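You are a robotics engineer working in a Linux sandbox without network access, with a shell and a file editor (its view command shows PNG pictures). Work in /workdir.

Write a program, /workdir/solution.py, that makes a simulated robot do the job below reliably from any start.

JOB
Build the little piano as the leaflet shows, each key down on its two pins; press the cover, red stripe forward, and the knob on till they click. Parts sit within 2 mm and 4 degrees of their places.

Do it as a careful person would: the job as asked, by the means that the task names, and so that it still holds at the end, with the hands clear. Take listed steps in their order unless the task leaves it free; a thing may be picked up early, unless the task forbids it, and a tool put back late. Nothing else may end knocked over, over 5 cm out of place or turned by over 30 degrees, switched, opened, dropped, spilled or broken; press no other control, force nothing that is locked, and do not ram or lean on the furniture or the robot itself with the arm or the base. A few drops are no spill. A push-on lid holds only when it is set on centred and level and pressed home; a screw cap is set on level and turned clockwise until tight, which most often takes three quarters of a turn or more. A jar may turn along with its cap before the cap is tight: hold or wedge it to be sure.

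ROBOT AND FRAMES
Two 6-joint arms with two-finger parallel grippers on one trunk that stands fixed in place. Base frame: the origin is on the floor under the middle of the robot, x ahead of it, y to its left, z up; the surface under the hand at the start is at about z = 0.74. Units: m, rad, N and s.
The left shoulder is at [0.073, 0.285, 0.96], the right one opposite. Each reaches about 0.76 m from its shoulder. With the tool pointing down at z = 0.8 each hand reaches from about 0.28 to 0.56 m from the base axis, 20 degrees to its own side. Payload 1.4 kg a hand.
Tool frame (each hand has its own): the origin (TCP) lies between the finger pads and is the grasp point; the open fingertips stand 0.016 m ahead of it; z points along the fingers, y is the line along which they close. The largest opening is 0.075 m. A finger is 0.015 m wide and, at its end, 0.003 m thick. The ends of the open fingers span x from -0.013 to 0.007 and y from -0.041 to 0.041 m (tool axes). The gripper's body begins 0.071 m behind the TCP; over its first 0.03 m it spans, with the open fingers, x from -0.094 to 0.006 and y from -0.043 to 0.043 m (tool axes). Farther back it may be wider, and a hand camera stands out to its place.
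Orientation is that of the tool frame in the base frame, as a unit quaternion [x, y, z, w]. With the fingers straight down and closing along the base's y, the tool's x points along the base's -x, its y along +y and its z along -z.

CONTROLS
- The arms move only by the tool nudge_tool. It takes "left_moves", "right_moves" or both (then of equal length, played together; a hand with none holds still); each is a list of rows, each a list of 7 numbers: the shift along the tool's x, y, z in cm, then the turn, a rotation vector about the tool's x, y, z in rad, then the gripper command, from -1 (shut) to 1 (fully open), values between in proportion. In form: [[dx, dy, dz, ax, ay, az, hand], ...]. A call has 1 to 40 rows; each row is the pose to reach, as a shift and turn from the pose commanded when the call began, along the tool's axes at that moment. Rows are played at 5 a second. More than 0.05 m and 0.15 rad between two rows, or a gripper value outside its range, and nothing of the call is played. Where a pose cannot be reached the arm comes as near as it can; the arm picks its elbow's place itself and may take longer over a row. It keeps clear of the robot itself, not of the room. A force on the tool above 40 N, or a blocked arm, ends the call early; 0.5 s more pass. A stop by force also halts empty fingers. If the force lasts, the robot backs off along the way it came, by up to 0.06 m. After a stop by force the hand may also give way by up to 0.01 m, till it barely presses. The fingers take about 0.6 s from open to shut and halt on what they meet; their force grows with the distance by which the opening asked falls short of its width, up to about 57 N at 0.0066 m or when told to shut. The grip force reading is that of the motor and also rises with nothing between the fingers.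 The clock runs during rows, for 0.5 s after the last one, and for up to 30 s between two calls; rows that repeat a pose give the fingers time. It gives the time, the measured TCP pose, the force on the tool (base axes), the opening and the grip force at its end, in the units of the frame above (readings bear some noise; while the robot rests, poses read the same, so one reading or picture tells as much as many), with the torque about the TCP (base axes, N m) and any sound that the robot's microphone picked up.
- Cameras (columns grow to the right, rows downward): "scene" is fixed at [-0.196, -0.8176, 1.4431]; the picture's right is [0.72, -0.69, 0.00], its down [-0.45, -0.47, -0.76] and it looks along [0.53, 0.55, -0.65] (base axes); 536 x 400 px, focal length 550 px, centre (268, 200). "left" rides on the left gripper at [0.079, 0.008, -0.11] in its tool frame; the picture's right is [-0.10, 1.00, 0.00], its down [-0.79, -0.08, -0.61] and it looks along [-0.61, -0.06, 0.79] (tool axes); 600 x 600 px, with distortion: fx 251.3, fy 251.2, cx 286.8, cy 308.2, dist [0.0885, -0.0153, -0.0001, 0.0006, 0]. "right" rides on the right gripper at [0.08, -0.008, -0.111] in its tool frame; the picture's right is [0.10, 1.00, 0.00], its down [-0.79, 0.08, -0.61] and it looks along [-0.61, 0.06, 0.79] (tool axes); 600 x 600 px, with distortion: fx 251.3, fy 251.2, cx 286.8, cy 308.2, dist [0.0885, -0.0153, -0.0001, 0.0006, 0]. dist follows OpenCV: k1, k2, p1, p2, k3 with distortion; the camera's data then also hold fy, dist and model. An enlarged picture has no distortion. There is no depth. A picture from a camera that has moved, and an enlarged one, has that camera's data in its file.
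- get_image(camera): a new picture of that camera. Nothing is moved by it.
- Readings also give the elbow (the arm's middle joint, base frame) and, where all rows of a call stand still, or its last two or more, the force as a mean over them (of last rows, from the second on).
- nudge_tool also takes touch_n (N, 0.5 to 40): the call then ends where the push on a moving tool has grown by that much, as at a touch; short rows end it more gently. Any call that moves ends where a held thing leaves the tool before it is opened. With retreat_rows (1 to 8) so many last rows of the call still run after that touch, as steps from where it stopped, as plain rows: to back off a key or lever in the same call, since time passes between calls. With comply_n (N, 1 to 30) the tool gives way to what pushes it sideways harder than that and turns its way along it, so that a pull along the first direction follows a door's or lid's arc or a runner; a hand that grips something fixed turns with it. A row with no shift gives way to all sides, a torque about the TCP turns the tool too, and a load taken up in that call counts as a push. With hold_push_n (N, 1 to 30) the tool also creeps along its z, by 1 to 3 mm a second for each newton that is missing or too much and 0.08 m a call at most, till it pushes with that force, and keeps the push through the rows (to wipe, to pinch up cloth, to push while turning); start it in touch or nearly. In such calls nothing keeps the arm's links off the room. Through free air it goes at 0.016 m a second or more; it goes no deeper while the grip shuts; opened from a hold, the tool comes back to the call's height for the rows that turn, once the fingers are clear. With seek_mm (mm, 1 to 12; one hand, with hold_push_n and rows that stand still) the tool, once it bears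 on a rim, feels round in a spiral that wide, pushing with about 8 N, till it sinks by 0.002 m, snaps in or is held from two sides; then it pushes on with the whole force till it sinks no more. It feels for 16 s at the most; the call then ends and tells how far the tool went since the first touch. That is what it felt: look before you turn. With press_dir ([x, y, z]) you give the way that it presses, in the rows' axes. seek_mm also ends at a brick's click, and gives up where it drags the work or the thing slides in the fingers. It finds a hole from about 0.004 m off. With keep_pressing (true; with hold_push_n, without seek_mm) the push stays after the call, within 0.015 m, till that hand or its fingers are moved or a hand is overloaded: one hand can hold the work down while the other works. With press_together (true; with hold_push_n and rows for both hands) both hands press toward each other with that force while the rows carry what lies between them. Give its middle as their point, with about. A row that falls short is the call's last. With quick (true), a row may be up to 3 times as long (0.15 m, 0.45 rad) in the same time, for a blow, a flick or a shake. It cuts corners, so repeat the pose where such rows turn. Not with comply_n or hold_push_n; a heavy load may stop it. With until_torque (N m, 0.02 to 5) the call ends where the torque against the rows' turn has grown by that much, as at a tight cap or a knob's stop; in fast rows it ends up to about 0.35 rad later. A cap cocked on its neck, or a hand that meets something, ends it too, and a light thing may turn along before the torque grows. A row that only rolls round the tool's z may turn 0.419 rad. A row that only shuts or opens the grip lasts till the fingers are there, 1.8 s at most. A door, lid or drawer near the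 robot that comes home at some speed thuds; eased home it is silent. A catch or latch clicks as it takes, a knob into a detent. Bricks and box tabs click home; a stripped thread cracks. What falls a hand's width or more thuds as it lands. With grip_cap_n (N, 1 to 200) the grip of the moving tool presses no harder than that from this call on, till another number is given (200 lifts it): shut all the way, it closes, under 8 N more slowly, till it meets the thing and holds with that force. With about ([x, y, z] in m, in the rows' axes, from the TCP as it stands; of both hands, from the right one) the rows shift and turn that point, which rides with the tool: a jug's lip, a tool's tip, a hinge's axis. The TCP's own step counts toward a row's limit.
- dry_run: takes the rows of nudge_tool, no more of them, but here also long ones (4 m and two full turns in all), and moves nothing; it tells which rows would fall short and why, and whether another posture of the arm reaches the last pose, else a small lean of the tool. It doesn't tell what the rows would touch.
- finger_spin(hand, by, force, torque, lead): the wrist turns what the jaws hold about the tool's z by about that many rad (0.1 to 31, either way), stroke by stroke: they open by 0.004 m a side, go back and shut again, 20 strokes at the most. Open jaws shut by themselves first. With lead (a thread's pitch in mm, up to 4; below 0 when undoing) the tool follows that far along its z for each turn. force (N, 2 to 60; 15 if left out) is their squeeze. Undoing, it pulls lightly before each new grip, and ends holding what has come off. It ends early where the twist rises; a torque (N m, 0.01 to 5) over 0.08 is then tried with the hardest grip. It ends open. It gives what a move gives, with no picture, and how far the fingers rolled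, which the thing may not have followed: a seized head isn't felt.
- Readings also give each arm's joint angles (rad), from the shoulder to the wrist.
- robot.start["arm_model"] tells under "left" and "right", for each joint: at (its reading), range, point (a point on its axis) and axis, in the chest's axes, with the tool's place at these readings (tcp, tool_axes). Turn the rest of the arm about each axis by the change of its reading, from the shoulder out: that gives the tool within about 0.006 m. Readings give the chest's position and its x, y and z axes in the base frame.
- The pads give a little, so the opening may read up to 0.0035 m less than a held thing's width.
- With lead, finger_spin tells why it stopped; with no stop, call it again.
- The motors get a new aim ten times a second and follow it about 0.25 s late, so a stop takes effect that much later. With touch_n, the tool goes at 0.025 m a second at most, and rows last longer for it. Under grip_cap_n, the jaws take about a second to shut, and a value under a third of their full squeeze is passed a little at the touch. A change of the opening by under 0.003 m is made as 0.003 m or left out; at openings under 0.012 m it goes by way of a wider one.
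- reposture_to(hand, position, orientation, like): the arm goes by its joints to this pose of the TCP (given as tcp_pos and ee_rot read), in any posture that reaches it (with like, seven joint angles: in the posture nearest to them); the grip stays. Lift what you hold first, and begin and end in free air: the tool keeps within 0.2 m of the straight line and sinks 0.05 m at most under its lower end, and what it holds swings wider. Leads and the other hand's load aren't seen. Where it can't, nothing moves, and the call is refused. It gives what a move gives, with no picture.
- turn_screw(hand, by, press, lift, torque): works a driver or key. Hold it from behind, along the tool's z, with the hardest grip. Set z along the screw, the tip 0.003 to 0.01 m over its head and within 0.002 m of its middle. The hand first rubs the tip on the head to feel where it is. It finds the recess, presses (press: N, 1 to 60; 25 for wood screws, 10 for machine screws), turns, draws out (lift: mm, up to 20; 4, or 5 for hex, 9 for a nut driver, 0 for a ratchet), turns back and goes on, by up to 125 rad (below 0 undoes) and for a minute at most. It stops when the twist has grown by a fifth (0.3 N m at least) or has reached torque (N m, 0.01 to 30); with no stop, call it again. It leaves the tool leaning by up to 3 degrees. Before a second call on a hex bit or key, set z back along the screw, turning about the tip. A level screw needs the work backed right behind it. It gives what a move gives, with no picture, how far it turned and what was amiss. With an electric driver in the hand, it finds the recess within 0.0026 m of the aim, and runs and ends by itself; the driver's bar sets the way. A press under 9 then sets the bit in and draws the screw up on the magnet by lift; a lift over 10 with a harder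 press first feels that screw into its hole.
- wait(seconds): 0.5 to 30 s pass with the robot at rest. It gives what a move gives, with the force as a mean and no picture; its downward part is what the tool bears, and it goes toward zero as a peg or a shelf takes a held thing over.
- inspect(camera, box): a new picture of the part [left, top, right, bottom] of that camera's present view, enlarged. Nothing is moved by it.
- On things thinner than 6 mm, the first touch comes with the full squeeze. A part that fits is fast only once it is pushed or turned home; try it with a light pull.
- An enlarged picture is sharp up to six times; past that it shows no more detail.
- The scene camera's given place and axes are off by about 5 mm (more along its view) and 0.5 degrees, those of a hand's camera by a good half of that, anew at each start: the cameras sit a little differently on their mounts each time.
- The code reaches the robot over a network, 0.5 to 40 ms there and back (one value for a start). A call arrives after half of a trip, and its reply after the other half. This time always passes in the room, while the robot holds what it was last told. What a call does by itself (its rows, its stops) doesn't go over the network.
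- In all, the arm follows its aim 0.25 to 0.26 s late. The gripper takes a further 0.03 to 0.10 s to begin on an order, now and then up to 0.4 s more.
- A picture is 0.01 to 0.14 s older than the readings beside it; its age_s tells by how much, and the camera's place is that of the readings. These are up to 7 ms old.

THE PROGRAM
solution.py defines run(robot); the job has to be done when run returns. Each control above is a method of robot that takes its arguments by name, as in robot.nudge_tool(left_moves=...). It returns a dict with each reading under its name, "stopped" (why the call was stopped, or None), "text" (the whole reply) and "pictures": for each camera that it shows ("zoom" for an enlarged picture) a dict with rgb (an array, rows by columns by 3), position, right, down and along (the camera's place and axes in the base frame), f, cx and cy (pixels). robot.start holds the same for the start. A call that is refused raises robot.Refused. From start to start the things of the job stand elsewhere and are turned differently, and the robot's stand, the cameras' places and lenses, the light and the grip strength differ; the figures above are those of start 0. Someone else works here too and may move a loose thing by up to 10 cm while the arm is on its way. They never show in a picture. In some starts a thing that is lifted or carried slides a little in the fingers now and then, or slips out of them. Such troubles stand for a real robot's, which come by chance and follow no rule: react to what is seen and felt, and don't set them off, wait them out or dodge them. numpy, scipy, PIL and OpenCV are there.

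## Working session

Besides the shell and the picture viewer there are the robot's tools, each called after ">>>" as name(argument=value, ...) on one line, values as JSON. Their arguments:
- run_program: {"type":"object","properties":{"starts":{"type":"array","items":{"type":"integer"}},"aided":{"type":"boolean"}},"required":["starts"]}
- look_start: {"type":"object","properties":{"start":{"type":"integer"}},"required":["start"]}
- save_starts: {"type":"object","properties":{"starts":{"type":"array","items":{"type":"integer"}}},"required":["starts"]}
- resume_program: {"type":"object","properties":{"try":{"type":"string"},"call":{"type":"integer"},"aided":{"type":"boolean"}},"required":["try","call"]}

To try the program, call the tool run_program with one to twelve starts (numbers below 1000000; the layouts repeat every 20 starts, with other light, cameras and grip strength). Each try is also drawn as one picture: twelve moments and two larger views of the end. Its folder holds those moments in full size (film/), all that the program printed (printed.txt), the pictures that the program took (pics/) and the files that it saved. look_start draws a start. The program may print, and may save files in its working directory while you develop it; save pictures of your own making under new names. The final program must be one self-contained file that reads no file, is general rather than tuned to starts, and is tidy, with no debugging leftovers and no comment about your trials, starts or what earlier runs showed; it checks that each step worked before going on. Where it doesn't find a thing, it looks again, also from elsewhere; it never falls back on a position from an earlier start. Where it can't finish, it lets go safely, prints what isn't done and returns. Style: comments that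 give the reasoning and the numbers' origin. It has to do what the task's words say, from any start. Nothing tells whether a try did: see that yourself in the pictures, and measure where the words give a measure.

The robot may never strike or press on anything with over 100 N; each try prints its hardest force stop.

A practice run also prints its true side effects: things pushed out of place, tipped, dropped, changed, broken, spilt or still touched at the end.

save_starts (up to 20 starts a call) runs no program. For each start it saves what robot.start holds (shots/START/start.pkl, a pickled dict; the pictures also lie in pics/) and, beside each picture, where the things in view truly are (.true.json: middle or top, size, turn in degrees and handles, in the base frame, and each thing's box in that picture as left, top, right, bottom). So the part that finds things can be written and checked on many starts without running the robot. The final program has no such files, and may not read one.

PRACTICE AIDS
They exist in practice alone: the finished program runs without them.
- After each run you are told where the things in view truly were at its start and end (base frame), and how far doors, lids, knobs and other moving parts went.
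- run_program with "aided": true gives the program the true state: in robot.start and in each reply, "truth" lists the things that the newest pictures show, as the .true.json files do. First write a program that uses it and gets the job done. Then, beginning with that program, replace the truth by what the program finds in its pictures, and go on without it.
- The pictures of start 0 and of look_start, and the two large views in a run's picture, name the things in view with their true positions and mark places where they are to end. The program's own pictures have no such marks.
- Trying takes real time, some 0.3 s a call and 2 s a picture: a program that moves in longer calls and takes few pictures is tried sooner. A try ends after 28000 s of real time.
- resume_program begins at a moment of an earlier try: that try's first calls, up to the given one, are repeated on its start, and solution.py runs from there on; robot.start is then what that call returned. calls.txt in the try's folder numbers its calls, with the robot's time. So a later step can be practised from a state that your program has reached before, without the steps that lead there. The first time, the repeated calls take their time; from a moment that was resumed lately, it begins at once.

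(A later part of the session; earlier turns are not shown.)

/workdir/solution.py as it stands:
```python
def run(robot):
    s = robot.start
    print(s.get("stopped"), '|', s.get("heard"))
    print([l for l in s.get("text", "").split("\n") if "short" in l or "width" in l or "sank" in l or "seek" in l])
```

>>> resume_program(try="098_start544573", call=342)

```text
start 544573: the program ran to its end; ended at 535 s after 0 calls; force stops 0; side effects: kbd key a is still touched; picture: runs/105_start544573/film.png
truly, at the start (base frame, m): key bed middle [0.314, -0.143, 0.765], turned -163.0 degrees; c note key middle [0.274, 0.145, 0.752], turned -1.0 degrees; sharp key middle [0.363, -0.356, 0.758], turned -88.0 degrees; d note key middle [0.482, 0.144, 0.752], turned 1.0 degrees; sharp key middle [0.363, -0.402, 0.758], turned -91.0 degrees; e note key middle [0.222, 0.145, 0.752], turned 1.0 degrees; f note key middle [0.378, 0.144, 0.752], turned 2.0 degrees; sharp key middle [0.363, -0.448, 0.758], turned -90.0 degrees; g note key middle [0.326, 0.145, 0.752], turned 0.0 degrees; sharp key middle [0.363, -0.494, 0.758], turned -92.0 degrees; a note key middle [0.43, 0.144, 0.752], turned -1.0 degrees; sharp key middle [0.363, -0.54, 0.758], turned -89.0 degrees; b note key middle [0.215, -0.428, 0.752], turned 179.0 degrees; top c note key middle [0.267, -0.428, 0.752], turned -179.0 degrees; key cover middle [0.475, -0.448, 0.754], turned -90.0 degrees; volume knob middle [0.352, 0.27, 0.753], turned -90.0 degrees
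truly, at the end (base frame, m): key bed middle [0.326, -0.13, 0.765], turned -79.0 degrees; c note key middle [0.308, -0.066, 0.767], turned -79.0 degrees; sharp key middle [0.363, -0.356, 0.758], turned -88.0 degrees; d note key middle [0.312, -0.089, 0.767], turned -79.0 degrees; sharp key middle [0.363, -0.402, 0.758], turned -91.0 degrees; e note key middle [0.316, -0.112, 0.767], turned -79.0 degrees; f note key middle [0.321, -0.135, 0.767], turned -79.0 degrees; sharp key middle [0.363, -0.448, 0.758], turned -90.0 degrees; g note key middle [0.325, -0.158, 0.767], turned -79.0 degrees; sharp key middle [0.363, -0.494, 0.758], turned -92.0 degrees; a note key middle [0.431, 0.145, 0.752], turned -1.0 degrees; sharp key middle [0.363, -0.54, 0.758], turned -89.0 degrees; b note key middle [0.215, -0.428, 0.752], turned 179.0 degrees; top c note key middle [0.267, -0.428, 0.752], turned -179.0 degrees; key cover middle [0.475, -0.448, 0.754], turned -90.0 degrees; volume knob middle [0.352, 0.269, 0.753], turned -90.0 degrees
stopped in row 3 (right hand): the held thing left the tool; the commanded pose is now the measured one | None
['left_grip_width: 0.0', 'right_grip_width: 0.0122']
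```

>>> resume_program(try="098_start555654", call=314)

```text
start 555654: the program ran to its end; ended at 513 s after 0 calls; force stops 0; side effects: none; picture: runs/106_start555654/film.png
truly, at the start (base frame, m): key bed middle [0.31, 0.018, 0.765], turned -169.0 degrees; c note key middle [0.27, 0.288, 0.752], turned -1.0 degrees; sharp key middle [0.363, -0.198, 0.758], turned -88.0 degrees; d note key middle [0.478, 0.288, 0.752], turned 1.0 degrees; sharp key middle [0.363, -0.244, 0.758], turned -91.0 degrees; e note key middle [0.218, 0.288, 0.752], turned 1.0 degrees; f note key middle [0.374, 0.288, 0.752], turned 2.0 degrees; sharp key middle [0.363, -0.29, 0.758], turned -90.0 degrees; g note key middle [0.322, 0.288, 0.752], turned 0.0 degrees; sharp key middle [0.363, -0.336, 0.758], turned -92.0 degrees; a note key middle [0.426, 0.288, 0.752], turned -1.0 degrees; sharp key middle [0.338, -0.383, 0.758], turned 83.0 degrees; b note key middle [0.215, -0.27, 0.752], turned 179.0 degrees; top c note key middle [0.267, -0.27, 0.752], turned -179.0 degrees; key cover middle [0.475, -0.29, 0.754], turned -90.0 degrees; volume knob middle [0.348, 0.413, 0.753], turned -90.0 degrees
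truly, at the end (base frame, m): key bed middle [0.311, 0.001, 0.765], turned -90.0 degrees; c note key middle [0.305, 0.067, 0.767], turned -90.0 degrees; sharp key middle [0.363, -0.198, 0.758], turned -88.0 degrees; d note key middle [0.304, 0.044, 0.767], turned -90.0 degrees; sharp key middle [0.363, -0.244, 0.758], turned -91.0 degrees; e note key middle [0.304, 0.02, 0.767], turned -90.0 degrees; f note key middle [0.305, -0.004, 0.767], turned -90.0 degrees; sharp key middle [0.363, -0.29, 0.758], turned -90.0 degrees; g note key middle [0.305, -0.027, 0.767], turned -90.0 degrees; sharp key middle [0.363, -0.336, 0.758], turned -92.0 degrees; a note key middle [0.304, -0.051, 0.767], turned -90.0 degrees; sharp key middle [0.338, -0.383, 0.758], turned 83.0 degrees; b note key middle [0.215, -0.27, 0.752], turned 179.0 degrees; top c note key middle [0.267, -0.27, 0.752], turned -179.0 degrees; key cover middle [0.475, -0.29, 0.754], turned -90.0 degrees; volume knob middle [0.348, 0.413, 0.753], turned -90.0 degrees
None | None
['left_grip_width: 0.0', 'right_grip_width: 0.075', "right hand out of reach, approached as far as the arm can: row 18 (row 18: the arm would meet the robot's body; short by 0.005 m and 0.035 rad)"]
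```

>>> resume_program(try="098_start599078", call=356)

```text
start 599078: the program ran to its end; ended at 570 s after 0 calls; force stops 0; side effects: none; picture: runs/107_start599078/film.png
truly, at the start (base frame, m): key bed middle [0.374, 0.025, 0.765], turned -1.0 degrees; c note key middle [0.264, 0.35, 0.752], turned -3.0 degrees; sharp key middle [0.362, -0.148, 0.758], turned -88.0 degrees; d note key middle [0.471, 0.341, 0.752], turned -1.0 degrees; sharp key middle [0.362, -0.194, 0.758], turned -91.0 degrees; e note key middle [0.212, 0.352, 0.752], turned -1.0 degrees; f note key middle [0.368, 0.345, 0.752], turned 0.0 degrees; sharp key middle [0.363, -0.24, 0.758], turned -90.0 degrees; g note key middle [0.316, 0.347, 0.752], turned -2.0 degrees; sharp key middle [0.362, -0.286, 0.758], turned -92.0 degrees; a note key middle [0.42, 0.343, 0.752], turned -3.0 degrees; sharp key middle [0.362, -0.332, 0.758], turned -89.0 degrees; b note key middle [0.215, -0.22, 0.752], turned 179.0 degrees; top c note key middle [0.267, -0.22, 0.752], turned -179.0 degrees; key cover middle [0.475, -0.24, 0.754], turned -90.0 degrees; volume knob middle [0.452, 0.471, 0.753], turned 95.0 degrees
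truly, at the end (base frame, m): key bed middle [0.304, 0.04, 0.765], turned -90.0 degrees; c note key middle [0.298, 0.106, 0.767], turned -90.0 degrees; sharp key middle [0.358, -0.159, 0.758], turned -88.0 degrees; d note key middle [0.298, 0.083, 0.767], turned -89.0 degrees; sharp key middle [0.358, -0.205, 0.758], turned -90.0 degrees; e note key middle [0.298, 0.06, 0.767], turned -89.0 degrees; f note key middle [0.298, 0.036, 0.767], turned -90.0 degrees; sharp key middle [0.359, -0.25, 0.758], turned -89.0 degrees; g note key middle [0.298, 0.012, 0.767], turned -90.0 degrees; sharp key middle [0.359, -0.296, 0.758], turned -92.0 degrees; a note key middle [0.298, -0.011, 0.767], turned -90.0 degrees; sharp key middle [0.36, -0.342, 0.758], turned -88.0 degrees; b note key middle [0.211, -0.231, 0.752], turned 179.0 degrees; top c note key middle [0.263, -0.231, 0.752], turned -179.0 degrees; key cover middle [0.471, -0.249, 0.754], turned -89.0 degrees; volume knob middle [0.452, 0.471, 0.753], turned 95.0 degrees
None | None
['left_grip_width: 0.0', 'right_grip_width: 0.032', "right hand out of reach, approached as far as the arm can: row 7 (row 7: the arm would meet the robot's body; short by 0.004 m and 0.0 rad)"]
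```

>>> resume_program(try="098_start623346", call=469)

```text
start 623346: the program ran to its end; ended at 695 s after 0 calls; force stops 0; side effects: none; picture: runs/108_start623346/film.png
truly, at the start (base frame, m): key bed middle [0.335, 0.064, 0.765], turned -84.0 degrees; c note key middle [0.274, 0.35, 0.752], turned -4.0 degrees; sharp key middle [0.385, -0.138, 0.758], turned 73.0 degrees; d note key middle [0.482, 0.34, 0.752], turned -2.0 degrees; sharp key middle [0.362, -0.194, 0.758], turned -91.0 degrees; e note key middle [0.222, 0.352, 0.752], turned -2.0 degrees; f note key middle [0.394, 0.427, 0.753], turned -3.0 degrees; sharp key middle [0.381, -0.245, 0.758], turned -92.0 degrees; g note key middle [0.326, 0.347, 0.752], turned -3.0 degrees; sharp key middle [0.362, -0.286, 0.758], turned -92.0 degrees; a note key middle [0.43, 0.342, 0.752], turned -4.0 degrees; sharp key middle [0.362, -0.332, 0.758], turned -89.0 degrees; b note key middle [0.215, -0.22, 0.752], turned 179.0 degrees; top c note key middle [0.271, -0.272, 0.752], turned 180.0 degrees; key cover middle [0.475, -0.24, 0.754], turned -90.0 degrees; volume knob middle [0.474, 0.45, 0.753], turned 73.0 degrees
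truly, at the end (base frame, m): key bed middle [0.279, 0.045, 0.765], turned -88.0 degrees; c note key middle [0.27, 0.11, 0.767], turned -88.0 degrees; sharp key middle [0.385, -0.138, 0.758], turned 73.0 degrees; d note key middle [0.271, 0.087, 0.767], turned -88.0 degrees; sharp key middle [0.362, -0.194, 0.758], turned -91.0 degrees; e note key middle [0.272, 0.064, 0.767], turned -88.0 degrees; f note key middle [0.273, 0.04, 0.767], turned -88.0 degrees; sharp key middle [0.381, -0.245, 0.758], turned -92.0 degrees; g note key middle [0.273, 0.017, 0.767], turned -88.0 degrees; sharp key middle [0.362, -0.286, 0.758], turned -92.0 degrees; a note key middle [0.275, -0.007, 0.767], turned -88.0 degrees; sharp key middle [0.362, -0.332, 0.758], turned -89.0 degrees; b note key middle [0.215, -0.22, 0.752], turned 179.0 degrees; top c note key middle [0.271, -0.272, 0.752], turned 180.0 degrees; key cover middle [0.475, -0.24, 0.754], turned -90.0 degrees; volume knob middle [0.482, 0.447, 0.753], turned 70.0 degrees
None | None
['left_grip_width: 0.0', 'right_grip_width: 0.075', "right hand out of reach, approached as far as the arm can: row 21 (row 21: the arm would meet the robot's body; short by 0.003 m and 0.017 rad)"]
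```

>>> resume_program(try="098_start634423", call=648)

```text
start 634423: the program ran to its end; ended at 1006 s after 0 calls; force stops 0; side effects: kbd cover is still touched; picture: runs/109_start634423/film.png
truly, at the start (base frame, m): key bed middle [0.472, 0.038, 0.765], turned -14.0 degrees; c note key middle [0.367, 0.34, 0.752], turned -4.0 degrees; sharp key middle [0.46, -0.15, 0.758], turned -85.0 degrees; d note key middle [0.574, 0.328, 0.752], turned -2.0 degrees; sharp key middle [0.462, -0.196, 0.758], turned -88.0 degrees; e note key middle [0.315, 0.343, 0.752], turned -2.0 degrees; f note key middle [0.47, 0.334, 0.752], turned -1.0 degrees; sharp key middle [0.465, -0.224, 0.758], turned 95.0 degrees; g note key middle [0.419, 0.337, 0.752], turned -3.0 degrees; sharp key middle [0.467, -0.287, 0.758], turned -89.0 degrees; a note key middle [0.454, 0.467, 0.752], turned 87.0 degrees; sharp key middle [0.469, -0.333, 0.758], turned -86.0 degrees; b note key middle [0.316, -0.229, 0.752], turned -178.0 degrees; top c note key middle [0.364, -0.273, 0.752], turned 180.0 degrees; key cover middle [0.577, -0.236, 0.754], turned -87.0 degrees; volume knob middle [0.582, 0.44, 0.753], turned -39.0 degrees
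truly, at the end (base frame, m): key bed middle [0.376, 0.019, 0.765], turned -88.0 degrees; c note key middle [0.368, 0.085, 0.767], turned -88.0 degrees; sharp key middle [0.393, 0.047, 0.773], turned -88.0 degrees; d note key middle [0.368, 0.061, 0.767], turned -88.0 degrees; sharp key middle [0.395, -0.021, 0.773], turned -88.0 degrees; e note key middle [0.369, 0.038, 0.767], turned -88.0 degrees; f note key middle [0.37, 0.014, 0.767], turned -88.0 degrees; sharp key middle [0.396, -0.047, 0.773], turned -88.0 degrees; g note key middle [0.37, -0.009, 0.767], turned -88.0 degrees; sharp key middle [0.394, 0.007, 0.773], turned -88.0 degrees; a note key middle [0.371, -0.033, 0.767], turned -88.0 degrees; sharp key middle [0.393, 0.076, 0.773], turned -88.0 degrees; b note key middle [0.371, -0.057, 0.767], turned -88.0 degrees; top c note key middle [0.373, -0.079, 0.767], turned -88.0 degrees; key cover middle [0.576, -0.236, 0.754], turned -87.0 degrees; beige key tray middle [0.45, -0.242, 0.746], turned -87.0 degrees
stopped in row 3 (right hand): the held thing left the tool; the commanded pose is now the measured one | None
['left_grip_width: 0.0', 'right_grip_width: 0.0403']
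```

>>> resume_program(try="094_start522311", call=633)

```text
start 522311: the program ran to its end; ended at 1048 s after 0 calls; force stops 0; side effects: kbd cover is still touched; picture: runs/110_start522311/film.png
truly, at the start (base frame, m): key bed middle [0.509, -0.026, 0.765], turned 164.0 degrees; c note key middle [0.425, 0.235, 0.752], turned 1.0 degrees; sharp key middle [0.512, -0.248, 0.758], turned -88.0 degrees; d note key middle [0.633, 0.241, 0.752], turned 3.0 degrees; sharp key middle [0.512, -0.294, 0.758], turned -91.0 degrees; e note key middle [0.373, 0.233, 0.752], turned 3.0 degrees; f note key middle [0.529, 0.238, 0.752], turned 4.0 degrees; sharp key middle [0.513, -0.34, 0.758], turned -90.0 degrees; g note key middle [0.477, 0.236, 0.752], turned 2.0 degrees; sharp key middle [0.512, -0.386, 0.758], turned -92.0 degrees; a note key middle [0.581, 0.239, 0.752], turned 1.0 degrees; sharp key middle [0.512, -0.432, 0.758], turned -89.0 degrees; b note key middle [0.365, -0.32, 0.752], turned 179.0 degrees; top c note key middle [0.417, -0.32, 0.752], turned -179.0 degrees; key cover middle [0.625, -0.34, 0.754], turned -90.0 degrees; volume knob middle [0.633, 0.363, 0.753], turned 146.0 degrees
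truly, at the end (base frame, m): key bed middle [0.431, -0.039, 0.765], turned -90.0 degrees; c note key middle [0.425, 0.027, 0.767], turned -90.0 degrees; sharp key middle [0.449, -0.079, 0.773], turned -90.0 degrees; d note key middle [0.424, 0.004, 0.767], turned -90.0 degrees; sharp key middle [0.449, -0.052, 0.773], turned -90.0 degrees; e note key middle [0.424, -0.02, 0.767], turned -90.0 degrees; f note key middle [0.425, -0.044, 0.767], turned -90.0 degrees; sharp key middle [0.449, -0.106, 0.773], turned -90.0 degrees; g note key middle [0.424, -0.067, 0.767], turned -90.0 degrees; sharp key middle [0.449, 0.018, 0.773], turned -90.0 degrees; a note key middle [0.425, -0.09, 0.767], turned -90.0 degrees; sharp key middle [0.449, -0.011, 0.773], turned -90.0 degrees; b note key middle [0.424, -0.114, 0.767], turned -90.0 degrees; top c note key middle [0.425, -0.138, 0.767], turned -90.0 degrees; key cover middle [0.502, -0.055, 0.789], turned -90.0 degrees; volume knob middle [0.633, 0.363, 0.753], turned 146.0 degrees
None | None
['left_grip_width: 0.0', 'right_grip_width: 0.0']
```

>>> resume_program(try="094_start522311", call=642)

```text
start 522311: the program ran to its end; ended at 1070 s after 0 calls; force stops 0; side effects: kbd cover is still touched; picture: runs/111_start522311/film.png
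truly, at the start (base frame, m): key bed middle [0.509, -0.026, 0.765], turned 164.0 degrees; c note key middle [0.425, 0.235, 0.752], turned 1.0 degrees; sharp key middle [0.512, -0.248, 0.758], turned -88.0 degrees; d note key middle [0.633, 0.241, 0.752], turned 3.0 degrees; sharp key middle [0.512, -0.294, 0.758], turned -91.0 degrees; e note key middle [0.373, 0.233, 0.752], turned 3.0 degrees; f note key middle [0.529, 0.238, 0.752], turned 4.0 degrees; sharp key middle [0.513, -0.34, 0.758], turned -90.0 degrees; g note key middle [0.477, 0.236, 0.752], turned 2.0 degrees; sharp key middle [0.512, -0.386, 0.758], turned -92.0 degrees; a note key middle [0.581, 0.239, 0.752], turned 1.0 degrees; sharp key middle [0.512, -0.432, 0.758], turned -89.0 degrees; b note key middle [0.365, -0.32, 0.752], turned 179.0 degrees; top c note key middle [0.417, -0.32, 0.752], turned -179.0 degrees; key cover middle [0.625, -0.34, 0.754], turned -90.0 degrees; volume knob middle [0.633, 0.363, 0.753], turned 146.0 degrees
truly, at the end (base frame, m): key bed middle [0.431, -0.039, 0.765], turned -90.0 degrees; c note key middle [0.425, 0.027, 0.767], turned -90.0 degrees; sharp key middle [0.449, -0.079, 0.773], turned -90.0 degrees; d note key middle [0.424, 0.004, 0.767], turned -90.0 degrees; sharp key middle [0.449, -0.052, 0.773], turned -90.0 degrees; e note key middle [0.424, -0.02, 0.767], turned -90.0 degrees; f note key middle [0.425, -0.044, 0.767], turned -90.0 degrees; sharp key middle [0.449, -0.106, 0.773], turned -90.0 degrees; g note key middle [0.424, -0.067, 0.767], turned -90.0 degrees; sharp key middle [0.449, 0.018, 0.773], turned -90.0 degrees; a note key middle [0.425, -0.09, 0.767], turned -90.0 degrees; sharp key middle [0.449, -0.011, 0.773],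 turned -90.0 degrees; b note key middle [0.424, -0.114, 0.767], turned -90.0 degrees; top c note key middle [0.425, -0.138, 0.767], turned -90.0 degrees; key cover middle [0.502, -0.055, 0.788], turned -90.0 degrees; volume knob middle [0.633, 0.363, 0.753], turned 146.0 degrees
None | snap
['left_grip_width: 0.0', 'right_grip_width: 0.0']
```

```bash
cd /workdir; sed -n '615,650p' runs/094_start522311/calls.txt; cat src/k_build.py | sed -n '150,288p'
```

```text
615 1005.5 s inspect
616 1011.8 s nudge_tool
617 1015.9 s nudge_tool
618 1015.9 s get_image
619 1016.0 s inspect
620 1020.2 s nudge_tool
621 1020.2 s get_image
622 1020.2 s inspect
623 1027.0 s nudge_tool
624 1027.8 s reposture_to
625 1028.6 s reposture_to
626 1030.1 s nudge_tool
627 1032.6 s nudge_tool
628 1034.3 s nudge_tool
629 1035.2 s nudge_tool
630 1037.5 s nudge_tool
631 1041.5 s nudge_tool
632 1044.0 s nudge_tool
633 1048.5 s nudge_tool
634 1049.3 s reposture_to
635 1050.0 s reposture_to
636 1051.9 s nudge_tool
637 1053.2 s nudge_tool
638 1055.4 s nudge_tool
639 1059.3 s nudge_tool
640 1063.2 s nudge_tool
641 1065.9 s nudge_tool
642 1070.4 s nudge_tool
643 1071.2 s reposture_to
644 1072.0 s reposture_to
645 1073.9 s nudge_tool
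646 1074.8 s nudge_tool
647 1077.9 s nudge_tool
648 1080.8 s nudge_tool
649 1082.8 s nudge_tool
650 1082.8 s get_image
        arm.glide(shift(z=30) @ arm.tool, 4.)
        self.lose(Sighting(part, shift(*move) @ T, 0.))

    def grip(self, arm, hold, tool):
        """Moves in along the fingers to the pose tool and shuts them. False if they meet nothing."""
        arm.glide(tool, 3.)
        log('   at hold', brief(inv(tool) @ arm.tool), arm.halted)  #D
        off = (inv(tool) @ arm.tool)[:3, 3] * (1, 0, 1)
        arm.jaws(hold.width + 1)        # sets the part square before the pads press hard
        return arm.take(hold.part, hold.grasp @ shift(*off))

    def best_meeting(self, giver, hold):
        """A pose between the arms for the held part, and a hold from its top for the other hand there."""
        taker, part = self.other(giver), hold.part
        place = hold.place + math.copysign(HANDS_APART, part.middle @ part.long_axis - hold.place)
        holds, best = [Hold(part, place, 0., heading) for heading in headings(part)], (0.25, None, None)
        for rotation, z in product(Rotation.random(4000, self.random).as_matrix(), (950, 1020)):
            T = pose(rotation, (330, 0, z)) @ inv(hold.middle)
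            given = T @ giver.grasp
            if given[2, 2] > 0.2 or giver.margin(given) < best[0]:
                continue
            for other in holds:
                taken = T @ other.grasp
                apart = (taken - given)[1, 2] * np.sign(giver.base[1])      # each wrist stays on its own side
                room = min(giver.margin(given), taker.margin(taken), taker.margin(taken @ shift(z=-60)), apart - 0.7)
                if room > best[0] and taken[2, 2] < 0.2:
                    best = room, T, other
        log('meeting', best[0], best[1] is not None and [(best[1] @ G)[:3, 2] * 100 for G in (giver.grasp, best[2].grasp)])  #D
        return best[1:]

    def hand_over(self, giver, hold):
        """The other hand takes the held part from its top. Gives its hold, or None if it missed."""
        taker, (T, new) = self.other(giver), self.best_meeting(giver, hold)
        if T is None:
            return None
        self.park(taker)
        self.rise(giver, CLEAR_HEIGHT + 70)
        giver.move(T @ giver.grasp)
        taker.jaws(new.width + 26)
        tool = giver.tool @ inv(giver.grasp) @ new.grasp
        taker.move(tool @ shift(z=-110))
        taker.move(tool @ shift(z=-40), 15.)
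        keep('meet', View(taker), [taker.picture()], hold.part.name, giver.tool @ inv(giver.grasp))  #D
        leaver = giver if self.grip(taker, new, tool) else taker
        log('   taken', taker.width, giver.reply[giver.side + '_wrist_force'], taker.reply[taker.side + '_wrist_force'])  #D
        leaver.part = None
        leaver.jaws(55)
        leaver.glide(leaver.tool @ shift(z=-60), 5.)
        self.park(leaver)
        return new if leaver is giver else None

    def retrieve(self, part, T):
        """Picks up a part that lies at T and lays it on a free spot, as nearly upright as may be.

        A key or the cover is righted by changing hands. The knob is picked with the hand leaning
        one way and set down with it leaning the other, and tips the rest of the way by itself.
        """
        way = self.best_hold(part, T)
        if not way:
            self.push_out(part, T)
            return
        arm, hold, tool, opening = way
        self.go(arm, shift(z=40) @ tool @ shift(z=-28))
        arm.jaws(opening)
        arm.settle(tool @ shift(z=-28), TIP, (1.5, 3), 3)
        if not self.grip(arm, hold, tool):
            arm.jaws(opening)
            arm.glide(tool @ shift(z=-30), 4.)
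            self.lose(Sighting(part, T, 0.))
            self.phantoms.append((part.shape, T))
            return
        log('   gripped', arm.width)  #D
        arm.glide(shift(z=35) @ arm.tool, 4.)
        as_seen = abs(arm.width - hold.width) < 4
        taken = as_seen and hold.roll and self.hand_over(arm, hold)
        if taken:
            arm, hold = self.other(arm), taken
        upright = Hold(part, hold.place, 0., hold.heading, np.clip(hold.pitch, *LEAN_LIMITS)).grasp
        lowest = apply(upright @ inv(arm.grasp), part.shape.corners)[:, 2].min()
        arm.grasp = shift(z=-lowest - 1.5) @ upright        # as if it were upright, with its lowest point as its base
        spot = self.put_aside(arm)
        spot.lead = 0.
        if hold.roll or part.round or not as_seen:      # a new look has to show how it has come to lie
            self.lose(spot)

    def find_again(self, part, seat):
        """Seeks a part that is not where it was, and makes it fit to be picked. True if it is in its seat."""
        wanted = [part] * (len(self.sightings(part)) + 1)
        places = [seen.middle[:2] for seen in self.loose[::-1] if seen.part is part and seen.views < 2][:3]
        fallen, self.fallen = self.fallen, False
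        for points in (places, self.table):
            if not (fallen and points is places) and self.seek(wanted, points):
                return False
            T = next((T for T in (self.locate(part, point) for point in points) if T is not None), None)
            if T is None:
                continue
            if self.fell_home(part, seat, T):
                return True
            if not (self.lies_free(part, T) and self.seek(wanted, [apply(T, part.middle)[:2]])):
                self.retrieve(part, T)
            return False
        if not self.phantoms:
            raise Stuck("the %s is not to be found" % part.name)
        self.phantoms = []
        return False

    def add(self, part, seat):
        """One step of the leaflet."""
        self.clutter, self.phantoms = [], []
        for _ in range(24):
            try:
                step = self.fetch if self.sightings(part) and not self.fallen else self.find_again
                if step(part, seat):
                    self.piano.append((part.shape, seat))
                    return
            except Slipped:
                arm = next(arm for arm in self.arms if arm.part)
                log('SLIPPED', brief(arm.tool))  #D
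                lost, arm.part = Sighting(part, arm.tool @ inv(arm.grasp), 0.), None
                for seen in self.sightings(part):
                    if np.linalg.norm(seen.middle - lost.middle) < 35:      # it was only just being lifted
                        self.lose(seen)
                self.lose(lost)
                arm.jaws(max(arm.width, arm.gripped + 8))
                self.rise(arm, CLEAR_HEIGHT)
                arm.jaws(FULL_OPENING)
        raise Stuck("the %s would not go in" % part.name)

    def withdraw(self):
        """Lays down whatever is still held, and takes both hands away from the work."""
        for arm in self.arms:
            if arm.part:
                with suppress(Stuck, Slipped):
                    self.put_aside(arm)
                arm.part = None
            arm.jaws(max(arm.width, 30))
            self.park(arm)
```

```bash
cd /workdir; cp /tmp/final_094.py solution.py; md5sum solution.py runs/094_start410120/solution.py runs/098_start656682/solution.py; python3 -m py_compile solution.py && echo compiled; grep -nE "open\(|pickle|np\.load|imread|truth|#D|log\(|keep\(" solution.py; grep -niE "trial|earlier run|debug|start [0-9]" solution.py; grep -n "^import\|^from" solution.py; sed -n '1,30p' solution.py; tail -16 solution.py; wc -l solution.py
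```

```text
fc7c599a9600892520d509f60b8f8ae1  solution.py
fc7c599a9600892520d509f60b8f8ae1  runs/094_start410120/solution.py
fc7c599a9600892520d509f60b8f8ae1  runs/098_start656682/solution.py
compiled
140:    return np.log(rgb + 12) @ OPPONENT
915:        look = cv2.GaussianBlur(np.log(picture.colours(picture.pixels(points)).mean(2) + 12), (0, 0), 1.5)
955:        look = cv2.GaussianBlur(np.log(picture.rgb.mean(2) + 12), (0, 0), 2 * picture.scale, sigmaY=0.5 * picture.scale)
14:import math
15:from contextlib import suppress
16:from itertools import product, takewhile
18:import cv2
19:import numpy as np
20:from scipy.optimize import least_squares
21:from scipy.spatial import ConvexHull, cKDTree
22:from scipy.spatial.transform import Rotation
"""Builds the little piano: eight white keys, five sharps, the cover and the knob, in the leaflet's order.

The pins catch a hole within about 1.5 mm, while the arms' readings are several degrees off. So:

1. Both arms look at the key bed from six sides, which gives each joint's error (Bench.calibrate).
2. The parts are found on the trays by their outlines and labels (Bench.take_stock), and the bed
   is slid to face the robot where both arms reach it (Worker.place_bed).
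3. Each part is gripped, then measured against the bed in one picture and moved until its holes
   are over their pins, and let down (Worker.fetch). A fingertip feels whether a key is down;
   the cover and the knob are pressed till they click (Worker.seat_part).
4. A part that has been moved or has fallen is sought again and set upright (Builder.find_again).
"""

import math
from contextlib import suppress
from itertools import product, takewhile

import cv2
import numpy as np
from scipy.optimize import least_squares
from scipy.spatial import ConvexHull, cKDTree
from scipy.spatial.transform import Rotation

# ----------------------------------------------------------------------------------------
# Poses: 4 x 4 matrices, millimetres and radians
# ----------------------------------------------------------------------------------------

DEG = math.pi / 180


            self.park(arm)


def run(robot):
    worker = Builder(robot)
    try:
        worker.calibrate()
        worker.take_stock()
        for part, seat in STEPS:
            worker.add(part, seat)
        print("The piano is built.")
    except Exception as trouble:        # whatever it is, the hands still have to let go safely
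        left = [part.name for part, _ in STEPS[len(worker.piano) - 1:]]
        print("Stopped: %s. Not put on: %s." % (trouble, ", ".join(left)))
    with suppress(robot.Refused):
        worker.withdraw()
2373 solution.py
```

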